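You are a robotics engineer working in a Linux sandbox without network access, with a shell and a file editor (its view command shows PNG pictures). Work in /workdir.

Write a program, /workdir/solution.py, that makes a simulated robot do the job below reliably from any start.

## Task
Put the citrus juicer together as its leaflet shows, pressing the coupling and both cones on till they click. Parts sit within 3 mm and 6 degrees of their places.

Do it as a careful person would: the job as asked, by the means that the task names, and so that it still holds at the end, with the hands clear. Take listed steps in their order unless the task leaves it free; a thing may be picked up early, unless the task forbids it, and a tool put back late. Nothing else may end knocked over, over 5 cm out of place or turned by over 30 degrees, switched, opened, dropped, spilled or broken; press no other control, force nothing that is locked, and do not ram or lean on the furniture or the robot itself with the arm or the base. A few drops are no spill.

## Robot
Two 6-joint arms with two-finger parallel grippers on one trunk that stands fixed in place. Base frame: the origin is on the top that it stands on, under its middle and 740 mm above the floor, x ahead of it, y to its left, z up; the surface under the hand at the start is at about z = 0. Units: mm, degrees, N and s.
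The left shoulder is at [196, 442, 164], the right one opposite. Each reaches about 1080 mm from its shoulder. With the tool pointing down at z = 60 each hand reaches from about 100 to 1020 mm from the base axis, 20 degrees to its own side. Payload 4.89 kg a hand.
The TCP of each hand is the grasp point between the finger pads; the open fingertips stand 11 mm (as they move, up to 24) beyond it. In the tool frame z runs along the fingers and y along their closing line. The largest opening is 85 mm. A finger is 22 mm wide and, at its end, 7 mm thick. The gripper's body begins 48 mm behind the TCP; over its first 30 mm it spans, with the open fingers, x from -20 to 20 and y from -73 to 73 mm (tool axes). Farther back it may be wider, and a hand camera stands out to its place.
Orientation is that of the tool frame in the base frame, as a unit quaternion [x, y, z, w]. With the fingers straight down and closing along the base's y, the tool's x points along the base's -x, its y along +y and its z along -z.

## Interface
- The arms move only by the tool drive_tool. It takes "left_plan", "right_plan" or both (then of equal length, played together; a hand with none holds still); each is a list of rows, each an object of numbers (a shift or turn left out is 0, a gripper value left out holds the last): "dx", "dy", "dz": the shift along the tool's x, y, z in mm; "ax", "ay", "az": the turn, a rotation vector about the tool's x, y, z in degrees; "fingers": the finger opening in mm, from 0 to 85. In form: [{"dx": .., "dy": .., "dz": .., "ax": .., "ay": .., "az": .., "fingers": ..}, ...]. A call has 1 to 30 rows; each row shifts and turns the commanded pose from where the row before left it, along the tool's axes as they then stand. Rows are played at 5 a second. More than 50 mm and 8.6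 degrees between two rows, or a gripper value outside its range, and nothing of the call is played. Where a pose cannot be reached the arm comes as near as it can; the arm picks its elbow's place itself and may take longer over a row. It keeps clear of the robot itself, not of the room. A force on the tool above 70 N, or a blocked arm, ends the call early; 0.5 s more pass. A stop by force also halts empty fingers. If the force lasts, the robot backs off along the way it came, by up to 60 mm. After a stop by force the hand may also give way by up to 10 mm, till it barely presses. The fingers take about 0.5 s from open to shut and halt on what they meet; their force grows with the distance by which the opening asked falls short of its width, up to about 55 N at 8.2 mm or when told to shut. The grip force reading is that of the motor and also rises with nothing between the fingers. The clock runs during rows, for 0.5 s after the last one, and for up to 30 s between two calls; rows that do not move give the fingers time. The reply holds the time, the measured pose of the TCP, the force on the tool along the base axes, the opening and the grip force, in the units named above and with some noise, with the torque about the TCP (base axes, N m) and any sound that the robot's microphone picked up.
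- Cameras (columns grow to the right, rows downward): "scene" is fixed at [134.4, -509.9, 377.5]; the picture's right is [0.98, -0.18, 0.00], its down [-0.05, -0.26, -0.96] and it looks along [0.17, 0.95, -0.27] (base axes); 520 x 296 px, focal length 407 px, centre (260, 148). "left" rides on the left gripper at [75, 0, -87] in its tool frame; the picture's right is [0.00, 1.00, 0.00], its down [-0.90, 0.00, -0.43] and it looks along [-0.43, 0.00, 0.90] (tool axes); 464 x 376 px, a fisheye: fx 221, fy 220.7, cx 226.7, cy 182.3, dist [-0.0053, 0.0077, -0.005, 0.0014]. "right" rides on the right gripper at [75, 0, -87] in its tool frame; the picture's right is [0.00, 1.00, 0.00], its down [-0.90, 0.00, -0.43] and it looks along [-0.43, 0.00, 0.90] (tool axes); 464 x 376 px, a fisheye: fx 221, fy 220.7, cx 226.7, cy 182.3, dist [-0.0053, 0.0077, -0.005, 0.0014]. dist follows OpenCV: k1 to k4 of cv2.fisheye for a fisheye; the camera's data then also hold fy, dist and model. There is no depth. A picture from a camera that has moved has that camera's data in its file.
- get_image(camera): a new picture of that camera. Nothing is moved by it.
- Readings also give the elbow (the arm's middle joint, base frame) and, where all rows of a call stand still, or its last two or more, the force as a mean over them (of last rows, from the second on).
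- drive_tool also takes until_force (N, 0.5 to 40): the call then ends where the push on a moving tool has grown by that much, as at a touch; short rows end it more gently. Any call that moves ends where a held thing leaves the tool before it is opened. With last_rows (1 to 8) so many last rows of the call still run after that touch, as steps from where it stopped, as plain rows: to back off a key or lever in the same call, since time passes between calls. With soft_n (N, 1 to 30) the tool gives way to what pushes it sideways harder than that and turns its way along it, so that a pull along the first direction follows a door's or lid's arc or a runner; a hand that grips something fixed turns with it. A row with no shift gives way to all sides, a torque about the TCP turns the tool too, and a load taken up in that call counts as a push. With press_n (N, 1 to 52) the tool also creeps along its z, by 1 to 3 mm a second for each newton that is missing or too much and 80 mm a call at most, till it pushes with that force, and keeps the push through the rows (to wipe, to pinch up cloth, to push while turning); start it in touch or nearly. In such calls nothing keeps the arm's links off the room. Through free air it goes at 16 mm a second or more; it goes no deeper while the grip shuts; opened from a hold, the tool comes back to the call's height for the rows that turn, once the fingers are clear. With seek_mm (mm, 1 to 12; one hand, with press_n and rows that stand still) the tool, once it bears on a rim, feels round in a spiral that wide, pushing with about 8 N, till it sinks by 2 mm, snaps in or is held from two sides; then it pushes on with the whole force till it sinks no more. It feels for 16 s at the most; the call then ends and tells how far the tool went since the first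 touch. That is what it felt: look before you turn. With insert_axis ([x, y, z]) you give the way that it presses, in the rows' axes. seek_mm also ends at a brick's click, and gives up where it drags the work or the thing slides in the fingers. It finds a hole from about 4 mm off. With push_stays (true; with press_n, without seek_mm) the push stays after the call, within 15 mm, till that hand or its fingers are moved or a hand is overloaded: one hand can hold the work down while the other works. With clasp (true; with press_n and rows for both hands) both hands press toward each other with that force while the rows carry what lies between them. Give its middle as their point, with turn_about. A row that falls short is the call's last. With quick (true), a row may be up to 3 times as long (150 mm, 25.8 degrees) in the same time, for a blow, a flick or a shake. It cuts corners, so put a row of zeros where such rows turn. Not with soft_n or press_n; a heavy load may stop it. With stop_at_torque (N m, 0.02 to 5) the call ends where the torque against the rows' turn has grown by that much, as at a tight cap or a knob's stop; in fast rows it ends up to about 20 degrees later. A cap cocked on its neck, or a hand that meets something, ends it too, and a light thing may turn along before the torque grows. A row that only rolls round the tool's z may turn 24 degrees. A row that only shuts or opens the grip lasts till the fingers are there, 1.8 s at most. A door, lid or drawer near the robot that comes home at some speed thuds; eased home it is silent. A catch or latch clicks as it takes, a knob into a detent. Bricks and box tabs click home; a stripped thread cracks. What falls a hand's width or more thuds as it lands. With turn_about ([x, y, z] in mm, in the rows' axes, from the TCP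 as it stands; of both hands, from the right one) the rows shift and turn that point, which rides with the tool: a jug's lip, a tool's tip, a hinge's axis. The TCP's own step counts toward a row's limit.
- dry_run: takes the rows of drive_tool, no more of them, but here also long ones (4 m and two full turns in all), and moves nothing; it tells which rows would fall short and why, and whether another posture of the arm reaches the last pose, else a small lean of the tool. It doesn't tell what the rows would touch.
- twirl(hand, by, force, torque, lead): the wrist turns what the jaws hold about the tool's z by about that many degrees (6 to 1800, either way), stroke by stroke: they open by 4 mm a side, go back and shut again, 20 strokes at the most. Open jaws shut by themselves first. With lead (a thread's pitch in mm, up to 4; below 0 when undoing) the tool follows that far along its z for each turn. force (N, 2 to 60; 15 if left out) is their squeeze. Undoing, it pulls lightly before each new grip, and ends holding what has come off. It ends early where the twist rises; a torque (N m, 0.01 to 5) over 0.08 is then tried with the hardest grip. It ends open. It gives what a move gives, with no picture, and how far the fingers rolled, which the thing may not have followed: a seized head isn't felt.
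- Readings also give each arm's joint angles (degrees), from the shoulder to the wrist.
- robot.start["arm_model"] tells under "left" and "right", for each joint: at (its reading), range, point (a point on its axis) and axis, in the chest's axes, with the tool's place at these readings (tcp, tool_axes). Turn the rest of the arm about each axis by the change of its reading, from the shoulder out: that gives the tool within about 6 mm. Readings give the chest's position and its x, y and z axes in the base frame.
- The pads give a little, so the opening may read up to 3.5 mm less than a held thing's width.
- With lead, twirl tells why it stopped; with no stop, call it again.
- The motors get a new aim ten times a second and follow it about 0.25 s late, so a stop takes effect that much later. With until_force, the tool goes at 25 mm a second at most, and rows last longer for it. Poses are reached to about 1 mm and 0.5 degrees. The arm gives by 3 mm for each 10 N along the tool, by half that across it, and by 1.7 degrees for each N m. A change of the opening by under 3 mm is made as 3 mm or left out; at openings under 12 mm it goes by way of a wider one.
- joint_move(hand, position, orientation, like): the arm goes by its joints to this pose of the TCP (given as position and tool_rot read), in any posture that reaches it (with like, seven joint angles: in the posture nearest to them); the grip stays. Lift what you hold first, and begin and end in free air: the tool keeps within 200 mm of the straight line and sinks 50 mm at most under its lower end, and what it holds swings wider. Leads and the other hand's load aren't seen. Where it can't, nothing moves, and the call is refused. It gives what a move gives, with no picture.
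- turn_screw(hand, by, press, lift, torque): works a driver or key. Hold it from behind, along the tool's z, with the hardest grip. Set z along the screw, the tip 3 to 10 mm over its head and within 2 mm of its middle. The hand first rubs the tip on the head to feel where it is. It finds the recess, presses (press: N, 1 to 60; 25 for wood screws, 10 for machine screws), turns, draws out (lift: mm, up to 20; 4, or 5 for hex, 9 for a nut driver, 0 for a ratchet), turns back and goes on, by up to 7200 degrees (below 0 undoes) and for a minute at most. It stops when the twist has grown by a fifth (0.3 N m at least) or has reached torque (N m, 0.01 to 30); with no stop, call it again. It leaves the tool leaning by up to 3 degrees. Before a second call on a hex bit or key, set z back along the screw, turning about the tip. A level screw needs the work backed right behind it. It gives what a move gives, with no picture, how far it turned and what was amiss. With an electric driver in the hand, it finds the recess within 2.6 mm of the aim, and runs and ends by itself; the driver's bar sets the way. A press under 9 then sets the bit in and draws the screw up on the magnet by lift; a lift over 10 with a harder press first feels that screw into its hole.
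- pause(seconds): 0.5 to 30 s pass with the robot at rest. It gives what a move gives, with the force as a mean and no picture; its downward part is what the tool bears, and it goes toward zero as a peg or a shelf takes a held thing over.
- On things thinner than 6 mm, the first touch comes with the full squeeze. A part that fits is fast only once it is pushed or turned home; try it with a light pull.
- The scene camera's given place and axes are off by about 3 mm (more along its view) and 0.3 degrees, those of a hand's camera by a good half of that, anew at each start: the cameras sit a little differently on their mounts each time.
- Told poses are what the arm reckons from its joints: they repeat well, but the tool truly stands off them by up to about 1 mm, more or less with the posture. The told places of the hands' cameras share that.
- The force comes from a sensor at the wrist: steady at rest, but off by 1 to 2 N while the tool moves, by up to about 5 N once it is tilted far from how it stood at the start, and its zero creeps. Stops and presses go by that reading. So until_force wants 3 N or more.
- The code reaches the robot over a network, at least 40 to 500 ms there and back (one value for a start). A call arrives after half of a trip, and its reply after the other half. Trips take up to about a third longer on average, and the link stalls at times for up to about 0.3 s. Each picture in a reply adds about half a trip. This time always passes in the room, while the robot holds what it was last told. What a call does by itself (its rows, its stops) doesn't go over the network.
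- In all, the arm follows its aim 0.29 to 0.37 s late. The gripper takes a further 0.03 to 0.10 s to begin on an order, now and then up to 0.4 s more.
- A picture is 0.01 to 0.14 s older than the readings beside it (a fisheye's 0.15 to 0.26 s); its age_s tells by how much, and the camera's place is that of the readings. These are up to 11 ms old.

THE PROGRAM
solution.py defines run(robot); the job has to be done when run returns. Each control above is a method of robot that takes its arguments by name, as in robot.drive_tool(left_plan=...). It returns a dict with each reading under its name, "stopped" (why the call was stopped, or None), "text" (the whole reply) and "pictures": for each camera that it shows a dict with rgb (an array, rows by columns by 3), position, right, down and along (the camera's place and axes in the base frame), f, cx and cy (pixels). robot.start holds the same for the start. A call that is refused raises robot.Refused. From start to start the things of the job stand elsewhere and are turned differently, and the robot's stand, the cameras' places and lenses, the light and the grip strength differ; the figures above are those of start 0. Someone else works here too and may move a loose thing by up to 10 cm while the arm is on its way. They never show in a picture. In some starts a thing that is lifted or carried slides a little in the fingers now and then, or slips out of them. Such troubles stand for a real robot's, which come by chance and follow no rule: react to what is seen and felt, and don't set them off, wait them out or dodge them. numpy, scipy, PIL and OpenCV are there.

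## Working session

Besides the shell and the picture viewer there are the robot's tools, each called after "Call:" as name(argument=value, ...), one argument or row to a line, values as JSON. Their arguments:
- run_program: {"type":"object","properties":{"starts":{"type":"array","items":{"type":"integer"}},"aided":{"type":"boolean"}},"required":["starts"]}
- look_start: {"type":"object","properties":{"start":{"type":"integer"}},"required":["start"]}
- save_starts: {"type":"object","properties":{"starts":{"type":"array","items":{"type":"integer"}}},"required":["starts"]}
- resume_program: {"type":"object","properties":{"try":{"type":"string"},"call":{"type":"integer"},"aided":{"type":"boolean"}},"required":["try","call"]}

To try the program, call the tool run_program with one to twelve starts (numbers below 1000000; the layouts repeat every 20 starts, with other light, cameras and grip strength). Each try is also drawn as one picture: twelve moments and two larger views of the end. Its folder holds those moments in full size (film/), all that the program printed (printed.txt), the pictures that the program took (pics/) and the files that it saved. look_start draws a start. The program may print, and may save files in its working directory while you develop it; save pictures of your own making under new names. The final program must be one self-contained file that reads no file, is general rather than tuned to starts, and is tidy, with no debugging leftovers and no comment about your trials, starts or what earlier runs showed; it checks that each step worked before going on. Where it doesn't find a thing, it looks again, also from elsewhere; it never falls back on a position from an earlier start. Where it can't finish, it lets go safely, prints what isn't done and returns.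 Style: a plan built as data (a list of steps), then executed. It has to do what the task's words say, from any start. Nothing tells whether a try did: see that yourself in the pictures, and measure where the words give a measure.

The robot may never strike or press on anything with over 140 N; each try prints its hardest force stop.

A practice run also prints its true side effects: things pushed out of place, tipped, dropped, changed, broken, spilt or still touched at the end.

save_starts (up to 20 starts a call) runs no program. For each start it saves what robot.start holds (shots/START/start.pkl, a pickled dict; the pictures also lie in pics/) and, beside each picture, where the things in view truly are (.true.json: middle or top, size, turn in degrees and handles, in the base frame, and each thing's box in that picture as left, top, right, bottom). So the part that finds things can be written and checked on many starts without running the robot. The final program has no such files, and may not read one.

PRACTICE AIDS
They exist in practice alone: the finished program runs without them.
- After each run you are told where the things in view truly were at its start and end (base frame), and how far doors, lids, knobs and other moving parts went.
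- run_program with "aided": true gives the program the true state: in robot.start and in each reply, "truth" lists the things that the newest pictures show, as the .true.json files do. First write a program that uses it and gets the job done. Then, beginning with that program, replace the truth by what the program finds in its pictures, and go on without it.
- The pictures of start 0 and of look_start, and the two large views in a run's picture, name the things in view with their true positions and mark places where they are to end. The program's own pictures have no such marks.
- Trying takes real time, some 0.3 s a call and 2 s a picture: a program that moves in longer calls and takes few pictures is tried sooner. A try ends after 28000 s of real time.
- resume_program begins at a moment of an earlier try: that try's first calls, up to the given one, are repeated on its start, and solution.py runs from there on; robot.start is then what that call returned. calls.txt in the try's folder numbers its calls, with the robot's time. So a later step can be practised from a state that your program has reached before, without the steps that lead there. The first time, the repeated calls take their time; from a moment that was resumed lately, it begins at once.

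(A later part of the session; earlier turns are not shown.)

View /workdir/v/a.png

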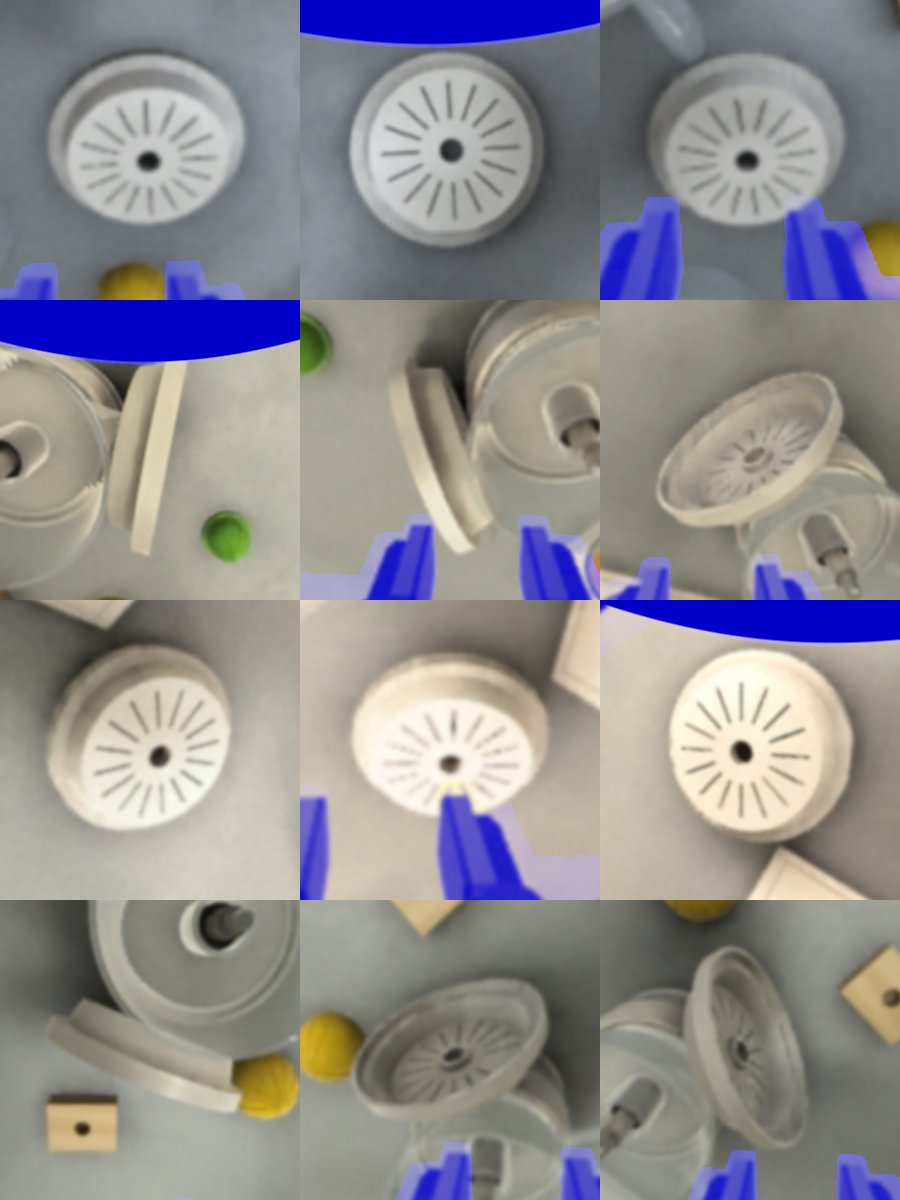

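```bash
cd /workdir && ls && wc -l dev/*.py && cat mk.sh
```

```text
dev
mk.sh
old
pics
runs
shots
solution.py
start0
tab.py
v
    96 dev/aid.py
    16 dev/brief.py
     2 dev/ed.py
     9 dev/ends.py
    60 dev/env.py
     1 dev/exp.py
    39 dev/exp_dry.py
    30 dev/exp_lean.py
     4 dev/exp_look.py
    23 dev/exp_perch.py
    38 dev/exp_ring.py
    72 dev/exp_ring2.py
    11 dev/exp_survey.py
    36 dev/exp_topple.py
    16 dev/exp_twist.py
   322 dev/eyes.py
    56 dev/geo.py
    11 dev/inhand.py
   412 dev/job.py
   188 dev/kin.py
    33 dev/lg.py
    47 dev/lib0.py
    17 dev/looks.py
    76 dev/mech.py
   283 dev/motion.py
    11 dev/moves.py
   179 dev/parts.py
     6 dev/pick.py
   171 dev/plan.py
    17 dev/reach.py
   261 dev/see.py
    67 dev/see_old.py
    17 dev/sheet.py
     6 dev/show.py
    14 dev/slips.py
    10 dev/truth.py
    39 dev/tune.py
    13 dev/und.py
    25 dev/why.py
    11 dev/yaws.py
  2745 total
#!/bin/bash
cd /workdir; CORE="dev/kin.py dev/motion.py dev/parts.py dev/plan.py dev/see.py dev/eyes.py dev/job.py"
if [ "$1" = final ]; then cat $CORE > solution.py; else cat $CORE dev/truth.py dev/aid.py ${1:-dev/exp.py} > solution.py; fi
python3 -c "import ast;ast.parse(open('solution.py').read())"; wc -l solution.py
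```

```bash
cd /workdir && cat dev/kin.py dev/motion.py dev/parts.py
```

```text
import copy
import functools
import itertools
import math
from dataclasses import dataclass
from typing import NamedTuple

import cv2
import numpy as np
from scipy import ndimage
from scipy.sparse.csgraph import shortest_path
from scipy.spatial.transform import Rotation

UP = np.array([0.0, 0.0, 1.0])
DOWN = np.diag([-1.0, 1.0, -1.0])
HANDS = ("left", "right")


def turn(vector):
    return Rotation.from_rotvec(vector, degrees=True).as_matrix()


def turn_of(matrix):
    return Rotation.from_matrix(matrix).as_rotvec(degrees=True)


def rz(angle):
    return turn([0.0, 0.0, angle])


def ry(angle):
    return turn([0.0, angle, 0.0])


def unit(vector):
    return vector / np.maximum(np.linalg.norm(vector, axis=-1, keepdims=True), 1e-9)


def wrap(angle, period=360.0):
    return (angle + period / 2) % period - period / 2


def apply(axes, vector):
    return (axes @ np.asarray(vector, float)[..., None])[..., 0]


def compose(outer, inner):
    return outer[0] + apply(outer[1], inner[0]), outer[1] @ inner[1]


def placed(pose, points):
    return pose[0][..., None, :] + points @ np.swapaxes(pose[1], -1, -2)


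def inverse(pose):
    return -pose[1].T @ pose[0], pose[1].T


def stacked(poses):
    return np.array([pose[0] for pose in poses]), np.array([pose[1] for pose in poses])


def pick_out(poses, index):
    return poses[0][index], poses[1][index]


def raised(pose, height, back=0.0):
    return pose[0] + height * UP - back * pose[1][..., 2], pose[1]


def heading_of(vector):
    return math.degrees(math.atan2(vector[1], vector[0]))


def circle(radius, height, count=72):
    angle = np.linspace(0, 2 * np.pi, count, endpoint=False)
    return np.stack([radius * np.cos(angle), radius * np.sin(angle), np.full(count, float(height))], axis=-1)


def box(*sides):
    return np.stack(np.meshgrid(*sides, indexing="ij"), axis=-1).reshape(-1, len(sides)).astype(float)


def lathe(*profile):
    return np.vstack([circle(radius, height, 48) for radius, height in profile])


def tip_reach(gap):
    return float(np.interp(gap, [0, 20, 40, 60, 85], [24.0, 24.0, 22.7, 18.9, 11.0]))


def hand_balls(gap):
    tip, half = tip_reach(gap), gap / 2
    balls = [(0, 0, -135, 42), (0, 0, -105, 40), (82, 0, -98, 26), (52, 0, -112, 16)]
    for s in (-1, 1):
        balls += [(0, s * 18, -74, 27), (0, s * (46 + 0.12 * gap), -68, 19), (0, s * (33 + 0.25 * gap), tip - 68, 17),
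                  (0, s * (half + 14), tip - 48, 16), (0, s * (half + 5), tip - 28, 12),
                  (6, s * (half + 3.5), tip - 7, 6), (-6, s * (half + 3.5), tip - 7, 6)]
    return np.array(balls, float)


class Arm:
    LATERAL, SHOULDER_OUT, ELBOW_OUT, UPPER, FORE, WRIST, TOOL = 134.0, 138.0, 7.0, 425.0, 392.0, 100.0, 242.0

    def __init__(self, hand, start):
        model = start["arm_model"][hand]
        self.side = 1.0 if hand == "left" else -1.0
        self.root = np.array(start["chest position"]) + model["point"][0]
        low, high = np.delete(np.array(model["range"]), 2, axis=0).T
        self.low = np.maximum(low + 4, [-999, -999, 14, -999, 28, -999])
        self.high = np.minimum(high - 3, [999, 999, 999, 999, 152, 999])

    def frames(self, joints):
        q = np.radians(np.atleast_2d(joints))[:, :, None]
        heading = -self.side * q[:, 0]
        ahead = np.hstack([np.cos(heading), np.sin(heading), 0 * heading])
        inward = self.side * np.cross(ahead, UP)
        elbow = self.root + self.UPPER * (np.sin(q[:, 1]) * ahead + np.cos(q[:, 1]) * UP)
        fore = q[:, 1] + q[:, 2]
        wrist = elbow + self.FORE * (np.sin(fore) * ahead + np.cos(fore) * UP)
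        pitch = fore - q[:, 3]
        out = np.cos(pitch) * ahead - np.sin(pitch) * UP
        z = -(np.cos(pitch) * UP + np.sin(pitch) * ahead) * np.sin(q[:, 4]) + inward * np.cos(q[:, 4])
        x = -out * np.cos(q[:, 5]) + self.side * np.cross(z, out) * np.sin(q[:, 5])
        centre = wrist + self.LATERAL * inward + self.WRIST * out
        return inward, elbow, wrist, out, centre, np.stack([x, np.cross(z, x), z], axis=-1)

    def pose(self, joints):
        *_, centre, axes = self.frames(joints)
        return centre + self.TOOL * axes[..., 2], axes

    def joints(self, position, axes):
        axes = np.reshape(axes, (-1, 3, 3))
        z = axes[..., 2]
        centre = np.reshape(position, (-1, 3)) - self.TOOL * z - self.root
        with np.errstate(invalid="ignore"):
            heading = np.arctan2(centre[:, 1], centre[:, 0]) + self.side * np.arcsin(self.LATERAL / np.hypot(*centre[:, :2].T))
            ahead = np.stack([np.cos(heading), np.sin(heading), 0 * heading], axis=-1)
            inward = self.side * np.cross(ahead, UP)
            out = unit(self.side * np.cross(inward, z))
            wrist = centre - self.WRIST * out
            far, high = (wrist * ahead).sum(-1), wrist[:, 2]
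            bend = np.arccos((far ** 2 + high ** 2 - self.UPPER ** 2 - self.FORE ** 2) / (2 * self.UPPER * self.FORE))
            lift = np.arctan2(far, high) - np.arctan2(self.FORE * np.sin(bend), self.UPPER + self.FORE * np.cos(bend))
            pitch = np.arctan2(-out[:, 2], (out * ahead).sum(-1))
            x = axes[..., 0]
            roll = np.arctan2(self.side * (x * np.cross(z, out)).sum(-1), -(x * out).sum(-1))
            q = np.degrees(np.stack([-self.side * heading, lift, bend, lift + bend - pitch,
                                     np.arccos((z * inward).sum(-1)), roll], axis=-1))
        return q

    def links(self, joints):
        inward, elbow, wrist, out, centre, axes = self.frames(joints)
        root = self.root + 0 * inward
        z = axes[..., 2]
        return [(root - 140 * UP, root + 20 * UP, 62, 4),
                (root + 60 * inward, root + 158 * inward - 0.05 * (elbow - root), 60, 3),
                (root + 138 * inward + 0.15 * (elbow - root), root + 138 * inward + 0.9 * (elbow - root), 52, 7),
                (elbow + 20 * inward, elbow + 147 * inward, 58, 4),
                (elbow + 7 * inward + 0.15 * (wrist - elbow), wrist + 7 * inward, 41, 9),
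                (wrist - 13 * inward, wrist + 127 * inward, 42, 5),
                (centre - 110 * out, centre + 10 * out, 42, 4),
                (centre - 20 * z, centre + 80 * z, 42, 4)]

    def balls(self, joints, gap, load=()):
        groups = []
        for a, b, radius, count in self.links(joints):
            points = a[:, None] + np.linspace(0, 1, count)[:, None] * (b - a)[:, None]
            groups.append((points, np.full(count, float(radius))))
        position, axes = self.pose(joints)
        for local in (hand_balls(gap), np.reshape(load, (-1, 4))):
            groups.append((position[:, None] + local[:, :3] @ axes.transpose(0, 2, 1), local[:, 3]))
        return groups


def between(first, second):
    (p, r), (q, s) = first, second
    square = (p ** 2).sum(-1)[:, :, None] + (q ** 2).sum(-1)[:, None, :] - 2 * p @ q.transpose(0, 2, 1)
    return (np.sqrt(np.maximum(square, 0)) - r[:, None] - s).min(axis=(1, 2))


def slimmed(groups):
    """The arm's balls with its load made smaller: the robot keeps a wide berth of itself, but not of what it holds."""
    return [*groups[:-1], (groups[-1][0], groups[-1][1] - 28)]


def joined(groups):
    return np.concatenate([g[0] for g in groups], axis=1), np.concatenate([g[1] for g in groups])


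class Trouble(Exception):
    pass


MAST = np.vstack([np.linspace([12, 0, 110, 22], [-160, 0, 780, 22], 24),
                  [[-145, 0, 900, 85], [0, 0, 40, 45], [50, 0, 100, 32], [-40, 0, 100, 32]]])
HEADROOM = 100.0
BERTH = 4.0


def from_corner(side, top):
    return np.where((side > 0) & (top > 0), np.hypot(side, top), np.maximum(side, top))


class Room:
    def __init__(self):
        self.posts = {}
        self.wall = 560.0
        self.leaflet = None
        self.right_end = None
        self.berth = BERTH

    def from_fixtures(self, points, radii):
        x, y, z = np.moveaxis(points, -1, 0)
        gaps = [self.wall - 10 - y]
        if self.leaflet is None:
            gaps.append(np.maximum(450 - x, z - 280))
        else:
            front, middle = self.leaflet
            slope = (front - x) * 0.885 + z * 0.466
            gaps.append(np.maximum.reduce([slope, z - 268, np.abs(y - middle) - 213]) - 8 - self.berth)
            gaps.append(np.maximum.reduce([slope, z - 268, y - self.right_end + 40]) - 8 - self.berth)
            gaps.append(np.maximum(z - 25, y - self.right_end))
            gaps.append(np.maximum(z - 115, y - self.right_end + 60))
            gaps.append(front + 190 - x)
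        return (np.minimum.reduce(gaps) - radii).min(axis=1)

    def things_at(self, point):
        return [thing for thing, posts in self.posts.items() if any(math.dist(post[:2], point[:2]) < post[2] + 4 for post in posts)]

    def from_things(self, points, radii, skip=()):
        x, y, z = np.moveaxis(points, -1, 0)
        gaps = np.full(x.shape, np.inf)
        for px, py, radius, height in [post for thing, posts in self.posts.items() if thing not in skip for post in posts]:
            gaps = np.minimum(gaps, from_corner(np.hypot(x - px, y - py) - radius, z - height) - self.berth)
        return (gaps - radii).min(axis=1)


def rows_through(poses):
    rows = []
    for (p, axes), (q, next_axes) in zip(poses, poses[1:]):
        values = [*(axes.T @ (q - p)), *turn_of(axes.T @ next_axes)]
        rows.append(dict(zip(("dx", "dy", "dz", "ax", "ay", "az"), map(float, values))))
    return rows


def blend(start, end, share):
    return start[0] + share * (end[0] - start[0]), turn(share * turn_of(end[1] @ start[1].T)) @ start[1]


def apart(first, second):
    return np.linalg.norm(first[0] - second[0]), np.linalg.norm(turn_of(first[1] @ second[1].T))


def straight(start, end, step):
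    distance, angle = apart(start, end)
    count = max(1, math.ceil(distance / step), math.ceil(angle / 7.8))
    return [blend(start, end, (i + 1) / count) for i in range(count)]


class Body:
    def __init__(self, robot):
        self.robot = robot
        self.state = robot.start
        self.arms = {hand: Arm(hand, robot.start) for hand in HANDS}
        self.room = Room()
        self.loads = {hand: () for hand in HANDS}
        self.aims = {hand: self.pose(hand) for hand in HANDS}
        self.cutoffs = {hand: -np.inf for hand in HANDS}
        self.dead_ends = {hand: [] for hand in HANDS}
        self.clicks = 0
        self.random = np.random.default_rng(0)

    def other(self, hand):
        return HANDS[1 - HANDS.index(hand)]

    def pose(self, hand):
        return np.array(self.state[hand + "_position"]), Rotation.from_quat(self.state[hand + "_tool_rot"]).as_matrix()

    def joints(self, hand):
        return np.delete(self.state[hand + "_joint angles"], 2)

    def gap(self, hand):
        return self.state[hand + "_finger_gap"]

    def shape(self, hand):
        return self.arms[hand].balls(self.joints(hand), self.gap(hand), self.loads[hand])

    def margins(self, hand, joints, gap, load=(), skip=(), partner=True):
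        """For each posture, its least clearance from things and from the robot itself, and its height over the bench."""
        arm = self.arms[hand]
        joints = np.atleast_2d(joints)
        result = np.full((2, len(joints)), -999.0)
        valid = ((joints >= np.minimum(arm.low, self.joints(hand))) & (joints <= np.maximum(arm.high, self.joints(hand)))).all(axis=1)
        if not valid.any():
            return result
        groups = arm.balls(joints[valid], gap, load)
        moving, wrist, tool = joined(groups[1:]), joined(groups[5:]), joined(groups[8:])
        beside = self.shape(self.other(hand))
        result[0, valid] = np.minimum.reduce([
            between(joined(groups[:3]), joined(slimmed(groups[5:]))) - 34,
            between(joined(groups[4:6]), (tool[0][:, 2:], tool[1][2:])) - 25,
            between(moving, (MAST[None, :, :3], MAST[:, 3])) - 12,
            between(joined(slimmed(groups[1:])), joined(beside if partner else beside[:1])) - 40,
            self.room.from_fixtures(*joined(groups[2:])),
            self.room.from_things(*moving, skip)])
        result[1, valid] = (wrist[0][..., 2] - wrist[1])[:, wrist[1] > 8].min(axis=1)
        return result

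    def slack(self, *posture, **options):
        return self.margins(*posture, **options).min(axis=0)

    def force(self, hand):
        return np.array(self.state[hand + "_force"])

    def listen(self, reply):
        self.clicks += any(word in str(reply.get("heard", "")) for word in ("snap", "click"))
        return reply

    def drive(self, hand, rows, **options):
        for first in range(0, len(rows), 30):
            self.state = self.listen(self.robot.drive_tool(**{hand + "_plan": rows[first:first + 30]}, **options))
            if self.state["stopped"]:
                self.aims[hand] = self.pose(hand)
                break
        return self.state["stopped"]

    def follow(self, hand, poses, fingers=None, **options):
        """Drives through the poses. Rows count from the commanded pose, which is kept track of here."""
        rows = rows_through([self.aims[hand], *poses])
        if fingers is not None:
            rows[0]["fingers"] = float(fingers)
        self.aims[hand] = poses[-1]
        return self.drive(hand, rows, **options)

    def line(self, hand, pose, step=40.0, fingers=None):
        """Moves straight to the pose; on the way down, slowly and ready to stop at a touch."""
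        guard = {"until_force": 12} if pose[0][2] < self.aims[hand][0][2] - 5 else {}
        if self.follow(hand, straight(self.aims[hand], pose, step), fingers, **guard):
            self.give_up(hand, pose)

    def give_up(self, hand, pose):
        if "left the tool" not in str(self.state["stopped"]):
            self.dead_ends[hand].append(self.arms[hand].joints(*pose))
        raise Trouble(f"the {hand} arm didn't get through")

    def shift(self, hand, height, step=40.0):
        self.line(hand, raised(self.aims[hand], height), step)

    def feel(self, hand, pose, step):
        """Moves toward the pose until something is touched; tells whether it was."""
        return bool(self.follow(hand, straight(self.aims[hand], pose, step), until_force=3.5))

    def settle(self, hand):
        """Lets a free hand come to rest, so that further moves count from where it truly is."""
        self.state = self.listen(self.robot.pause(seconds=0.5))
        self.aims[hand] = self.pose(hand)

    def grip(self, hand, gap):
        self.drive(hand, [{"fingers": float(gap)}, {}, {}])

    def spread(self, hand, gap):
        """Sets the opening of empty fingers, from higher up where they would brush against something."""
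        for _ in range(3):
            shapes = [self.arms[hand].balls(self.joints(hand), opening)[-2] for opening in np.linspace(self.gap(hand), gap, 5)]
            if self.room.from_things(*joined(shapes))[0] > 2:
                break
            self.shift(hand, 25)
        if abs(self.gap(hand) - gap) > 1:
            self.grip(hand, gap)

    def route(self, hand, start, goal):
        arm = self.arms[hand]

        def margins(joints):
            return self.margins(hand, joints, self.gap(hand), self.loads[hand]) - [[0], [HEADROOM]]

        def free(a, b):
            along = np.linspace(0, 1, int(np.abs(b - a).max() / 2.5) + 3)
            least = np.minimum(ends[:, :1] * (a is start) * (1 - along), ends[:, 1:] * (b is goal) * along) - 1
            return (margins(a + along[:, None] * (b - a)) >= least).all()

        ends = np.minimum(margins([start, goal]), 0)
        if free(start, goal):
            return [start, goal]
        nodes = [start, goal]
        for spread in (8, 18, 35):
            share = self.random.uniform(0, 1, (60, 1)).round(1).clip(0, 1)
            share[:15], share[15:30] = 0, 1
            position, axes = arm.pose(start + share * (goal - start))
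            position = position + self.random.normal(0, 3 * spread, (60, 3)) + UP * self.random.uniform(20, 220, (60, 1))
            vias = arm.joints(position, axes)
            vias[:, 5] = (start + share * (goal - start))[:, 5] + self.random.normal(0, spread, 60)
            nodes += list(vias[margins(vias).min(axis=0) > 5][:30])
            table = np.array(nodes)
            cost = np.linalg.norm((table[:, None] - table) * [1, 1, 1, 0.6, 0.6, 0.3], axis=-1) + 10
            known = set()
            for _ in range(150):
                before = shortest_path(cost, indices=0, return_predecessors=True)[1]
                if before[1] < 0:
                    break
                chain = [1]
                while chain[0] != 0:
                    chain.insert(0, before[chain[0]])
                for i, j in zip(chain, chain[1:]):
                    if (i, j) not in known and not free(nodes[i], nodes[j]):
                        cost[i, j] = cost[j, i] = np.inf
                        break
                    known.add((i, j))
                else:
                    return [nodes[i] for i in chain]
        return None

    def sweep(self, hand, route, step=44.0, angle=7.5, sinking=12.0):
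        fine = np.vstack([np.linspace(a, b, int(np.abs(b - a).max() / 0.3) + 2) for a, b in zip(route, route[1:])])
        position, axes = self.arms[hand].pose(fine)
        swing = np.degrees(Rotation.from_matrix(axes[1:] @ axes[:-1].transpose(0, 2, 1)).magnitude())
        drop = -np.diff(position[:, 2]) * (position[1:, 2] < 230)
        effort = np.maximum.reduce([np.linalg.norm(np.diff(position, axis=0), axis=1) / step, swing / angle, drop / sinking])
        effort = np.concatenate([[0], np.cumsum(effort)])
        picks = np.searchsorted(effort, np.linspace(0, effort[-1], math.ceil(effort[-1] * 1.08) + 2)).clip(0, len(fine) - 1)
        return list(zip(position[picks], axes[picks]))

    def in_reach(self, hand, poses):
        if len(poses) > 31:
            poses = [poses[i] for i in np.linspace(0, len(poses) - 1, 31).round().astype(int)]
        rows = rows_through([self.pose(hand)] + poses[1:])
        return "fall short" not in self.listen(self.robot.dry_run(**{hand + "_plan": rows}))["text"]

    def travel_to(self, hand, goal):
        for _ in range(3):
            route = self.route(hand, self.joints(hand), goal)
            if route is None:
                break
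            poses = self.sweep(hand, route)
            if not self.in_reach(hand, poses):
                continue
            if self.follow(hand, straight(self.aims[hand], poses[1], 46) + poses[2:]):
                self.give_up(hand, poses[-1])
            if apart(self.pose(hand), poses[-1])[0] > 4:
                self.settle(hand)
            if apart(self.pose(hand), poses[-1])[0] > 15:
                self.give_up(hand, poses[-1])
            return True
        return False

    def make_room(self, hand, joints):
        idle = self.other(hand)
        worker = joined(slimmed(self.arms[hand].balls(joints, self.gap(hand), self.loads[hand])[1:]))
        rests = np.array([[heading, lift, 55 - lift, 55, 90, 0] for heading in range(-60, 91, 15) for lift in (-12, 0)], float)
        rests = rests[(self.slack(idle, rests, 85) > 5) & (rests[:, 0] > self.cutoffs[idle])]
        shapes = joined(self.arms[idle].balls(rests, 85))
        room = np.array([between(worker, (points[None], shapes[1])).min() for points in shapes[0]])
        wanted = np.clip(room.max(initial=0) - 15, 42, 110)
        present = between(worker, joined(self.shape(idle))).min()
        if present > wanted and self.joints(idle)[0] > self.cutoffs[idle]:
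            return True
        order = np.argsort(-np.minimum(room, 200) + 0.1 * np.abs(rests[:, 0]))
        return any(self.travel_to(idle, rests[i]) for i in order[:4] if room[i] > 40) or present > 42

    def travel(self, hand, pose, then=()):
        """Takes the hand to the pose, with the other arm out of the way of that one and of those that follow."""
        joints = self.arms[hand].joints(*stacked([pose, *then]))
        if self.make_room(hand, joints) and self.travel_to(hand, joints[0]):
            return True
        way = np.vstack([np.linspace(self.joints(hand), joints[0], 8)[1:], joints])
        return self.make_room(hand, way) and self.travel_to(hand, joints[0])

    def reach(self, hand, pose, then=()):
        if not self.travel(hand, pose, then):
            self.give_up(hand, pose)


@dataclass(frozen=True)
class Part:
    name: str
    posts: tuple            # (offset along its x, radius, height) of the cylinders that enclose it
    seat: float = 0.0       # height of its foot in the finished juicer
    entry: float = 0.0      # height of its foot where it first meets the parts below
    entered: float = 0.0    # how far short of its seat it is at the most, once it has found its way in
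    width: float = 0.0      # across the place where it is gripped
    grip_at: float = 0.0    # height of the fingers' lowest corner on it
    leans: tuple = (0,)     # how far the tool may lean on it
    bears: float = 9.0      # the push that it takes without shifting in the fingers
    click_at: tuple = ()    # finger opening and height at which it is pressed home
    lies: tuple = ()        # its tilt and the height of its middle when it has fallen over
    rights: tuple = ()      # tilts from which it rocks back onto its foot

    @property
    def radius(self):
        return max(abs(offset) + radius for offset, radius, _ in self.posts)

    @property
    def height(self):
        return max(height for *_, height in self.posts)


BASE = Part("motor base", ((0, 58, 68), (0, 4, 74)))
HOLDER = Part("spindle holder", ((-10, 29, 18), (10, 29, 18)))
COUPLING = Part("drive coupling", ((0, 11, 30),), 62, 74, 10, 22, 8, (0, 15, 30, 45), 45, (8, 30), (90, 11))
SPINDLE = Part("drive spindle", ((0, 6.5, 54),), 76, 92, 9, 13, 22, (0, 10, 20, 30, 40, 50), lies=(90, 6.5))
PITCHER = Part("juice pitcher", ((0, 58, 60), (76, 14, 56), (-62, 9, 60)), 62, 92, 20, 30, 22, (0, 8, 16, 24))
BASKET = Part("pulp basket", ((0, 63, 26),), 106, 116, 6.5, 22, 2.8, (0, 6, 12, 18))
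RING = Part("pulp control ring", ((0, 45, 3), (38, 10, 23)), 109, 114, 3.2, 6, 15, (0, 10, 20, 30, 40), 3.5, (), (166, 3), (82,))
LIME = Part("lime cone", ((0, 22, 18), (0, 15, 34)), 116, 130, 10, 36, 3, (0, 10, 20, 30, 38, 45), 20, (12, 31), (115, 15), (30, 42))
LEMON = Part("lemon cone", ((0, 28, 26), (0, 20, 46)), 119, 135, 11, 56, 3, (0, 10, 20, 30, 38, 45), 20, (16, 42), (122, 20), (25, 38))
COVER = Part("dust cover", ((0, 58, 32), (0, 45, 48), (0, 11, 64)), 124, 132, 5, 21, 52, (0, 10, 20, 30, 40))

ORDER = (BASE, COUPLING, SPINDLE, PITCHER, BASKET, RING, LIME, LEMON, COVER)
BULKY = ORDER[ORDER.index(PITCHER):]
# The part whose turn a part takes on in the juicer, and the turn after which it sits the same.
KEYS = {SPINDLE: (COUPLING, 60), PITCHER: (BASE, 360), RING: (PITCHER, 360)}
# What the fingers can meet on top of the juicer: inner radius, outer radius and height of each part's rings.
RELIEF = {BASE: ((-9, 50, 62), (50, 58, 68), (-9, 4, 74)), COUPLING: ((-9, 11, 92),), SPINDLE: ((-9, 5, 130),),
          PITCHER: ((54, 59, 122), (-9, 15, 102)), BASKET: ((-9, 55, 109), (55, 63, 132)), RING: ((-9, 45, 112),),
          LIME: ((-9, 20, 128), (-9, 10, 150)), LEMON: ((-9, 27, 140), (-9, 16, 165))}
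# The handle and the tab: how far out and how deep down the fingers straddle them, and their width.
LEVERS = {PITCHER: (80, 42, 8), RING: (40, 17, 20)}
FINGER_HALF = 11.0
HOLDER_FLOOR = 4.0


def standing(x, y, yaw=0.0, height=0.0):
    return np.array([x, y, height], float), rz(yaw)


def lying(part, x, y, yaw):
    """A part that has fallen over, with its middle at x, y and its top facing yaw."""
    tilt, height = part.lies
    axes = rz(yaw) @ ry(tilt) @ rz(180)
    return np.array([x, y, height]) - part.height / 2 * axes[:, 2], axes


def tilted(part, x, y, yaw, tilt):
    """A part on the edge of its foot, from where it comes to stand at x, y."""
    edge = np.array([part.posts[0][1], 0.0, 0.0])
    return compose(standing(x, y, yaw), (edge - ry(tilt) @ edge, ry(tilt) @ rz(180)))


def end_for_end(part):
    return part.height * UP, np.diag([1.0, -1.0, -1.0])


def is_lying(pose):
    return -0.985 < pose[1][2, 2] < 0.7


def is_toppled(part, pose):
    return bool(part.rights) and is_lying(pose)


def yaw_of(pose):
    return heading_of(pose[1][:, 2 if is_lying(pose) else 0])


def middle_of(part, pose):
    return pose[0] + part.height / 2 * pose[1][:, 2]


def is_seated(part, pose):
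    return abs(pose[0][2] - part.seat) < 0.01


def is_perched(part, pose):
    """Whether the part rests on or against something that isn't its seat."""
    return middle_of(part, pose)[2] > (55 if part.lies else part.height / 2 + 5) and not is_seated(part, pose)


def posts_of(part, pose):
    slant = math.hypot(*pose[1][2, :2])
    if part.lies and is_lying(pose):
        top = max(pose[0][2] + part.radius * slant, middle_of(part, pose)[2] + part.lies[1])
        return [(*(pose[0] + share * part.height * pose[1][:, 2])[:2], part.radius + 3, top) for share in (0.2, 0.5, 0.8)]
    foot = middle_of(part, pose)[2] - part.height / 2
    return [(*(pose[0] + pose[1] @ [offset, 0, height / 2])[:2], radius + slant * height / 2, foot + height + slant * (abs(offset) + radius))
            for offset, radius, height in part.posts]


def balls_of(part):
    balls = []
    for offset, radius, height in part.posts:
        size = min(radius, max(height / 2, 14))
        for level in np.linspace(min(size, height / 2), max(height - size, height / 2), 1 + (height > 2.2 * size)):
            balls += [(*point, 1.15 * size) for point in circle(radius - size, level, 10 if radius > size else 1) + [offset, 0, 0]]
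    return np.array(balls)


def tool_on(point, azimuth, lean, gap):
    """The tool pose whose finger ends straddle the upright through point and come down to its height."""
    axes = rz(azimuth) @ ry(lean) @ DOWN
    inset = FINGER_HALF * max(0.0, 1 - abs(lean) / 45)
    on_pad = [-np.sign(lean) * (FINGER_HALF - inset), 0, tip_reach(gap)]
    return point + UP * inset * math.sin(math.radians(abs(lean))) - axes @ on_pad, axes


class Grasps(NamedTuple):
    tools: tuple            # tool poses in the part's frame
    prices: np.ndarray
    width: float
    seats: bool             # whether the part can be fitted or stood up in this grasp, or only be moved

    @property
    def opening(self):
        return self.width + 14

    def only(self, index):
        return self._replace(tools=pick_out(self.tools, index), prices=self.prices[index])


def upright_grasps(point, azimuths, leans, width, seats):
    choices = [(azimuth, lean) for lean in sorted({*leans, *np.negative(leans)}) for azimuth in azimuths]
    return Grasps(stacked([tool_on(np.array(point, float), azimuth, lean, width) for azimuth, lean in choices]),
                  np.array([12 * abs(lean) / max(leans) + (lean < 0) for _, lean in choices]), width, seats)


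def side_grasps(part, height, tilts, seats):
    """Grasps round a lying part; tilted toward its top, they let the hand stand it up."""
    tools, width = [], 2 * part.radius
    for tilt in tilts:
        depth = min((part.radius - 1 - FINGER_HALF * abs(math.sin(math.radians(tilt)))) / math.cos(math.radians(tilt)), 8)
        for flip in (0, 180):
            axes = ry(90 - tilt) @ DOWN @ rz(flip)
            tools.append((height * UP - axes[:, 2] * (tip_reach(width) - depth), axes))
    return Grasps(stacked(tools), np.abs(np.repeat(tilts, 2) - tilts[0]) / 3, width, seats)


def grasps_of(part, pose):
    if is_toppled(part, pose) and part is RING:
        by_hole = [upright_grasps((x, y, part.height - 6), (0, 180), leans, 35, seats)
                   for x, leans, seats in ((-4, (62, 66, 70), True), (0, (25, 35, 45), False)) for y in (-27, 27)]
        return [grasps._replace(tools=compose(end_for_end(part), grasps.tools)) for grasps in by_hole]
    if is_toppled(part, pose):
        return [side_grasps(part, 7, (10, 20, 0, 30, -10, -25, -35, -45, -55), True)]
    if part.lies and is_lying(pose):
        ends = upright_grasps((0, 0, 2), (90, 270), (0, 10, 20, 30, 40, 48), part.height, False)
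        height = 16 if part is COUPLING else 26
        return [side_grasps(part, height, (45, 38, 52, 31, 59), True), side_grasps(part, height, (0, 15, -15, 30, -30, 45, -45), False),
                ends._replace(tools=compose(inverse(lying(part, 0, 0, 0)), ends.tools), prices=ends.prices + 5)]
    if part is RING:
        return [upright_grasps((38, 0, 15), (90, 270), part.leans, part.width, True),
                upright_grasps((38, 0, 7), (90, 270), part.leans, part.width, False),
                upright_grasps((38, 0, 7), (0, 180), part.leans, 20, False)]
    azimuths = range(15, 360, 30) if part is SPINDLE else range(0, 360, 15)
    around = upright_grasps((0, 0, part.grip_at), azimuths, part.leans, part.width, True)
    if part is BASKET and is_perched(part, pose):
        by_rim = [upright_grasps(rz(yaw) @ [61, 0, 19], (yaw - 90, yaw + 90), (0, 15, 30, 45, 55), 5.5, False) for yaw in range(0, 360, 30)]
        return [around, *by_rim]
    if pose[1][2, 2] < 0:
        return [around._replace(tools=compose(end_for_end(part), around.tools), seats=False)]
    return [around]
```

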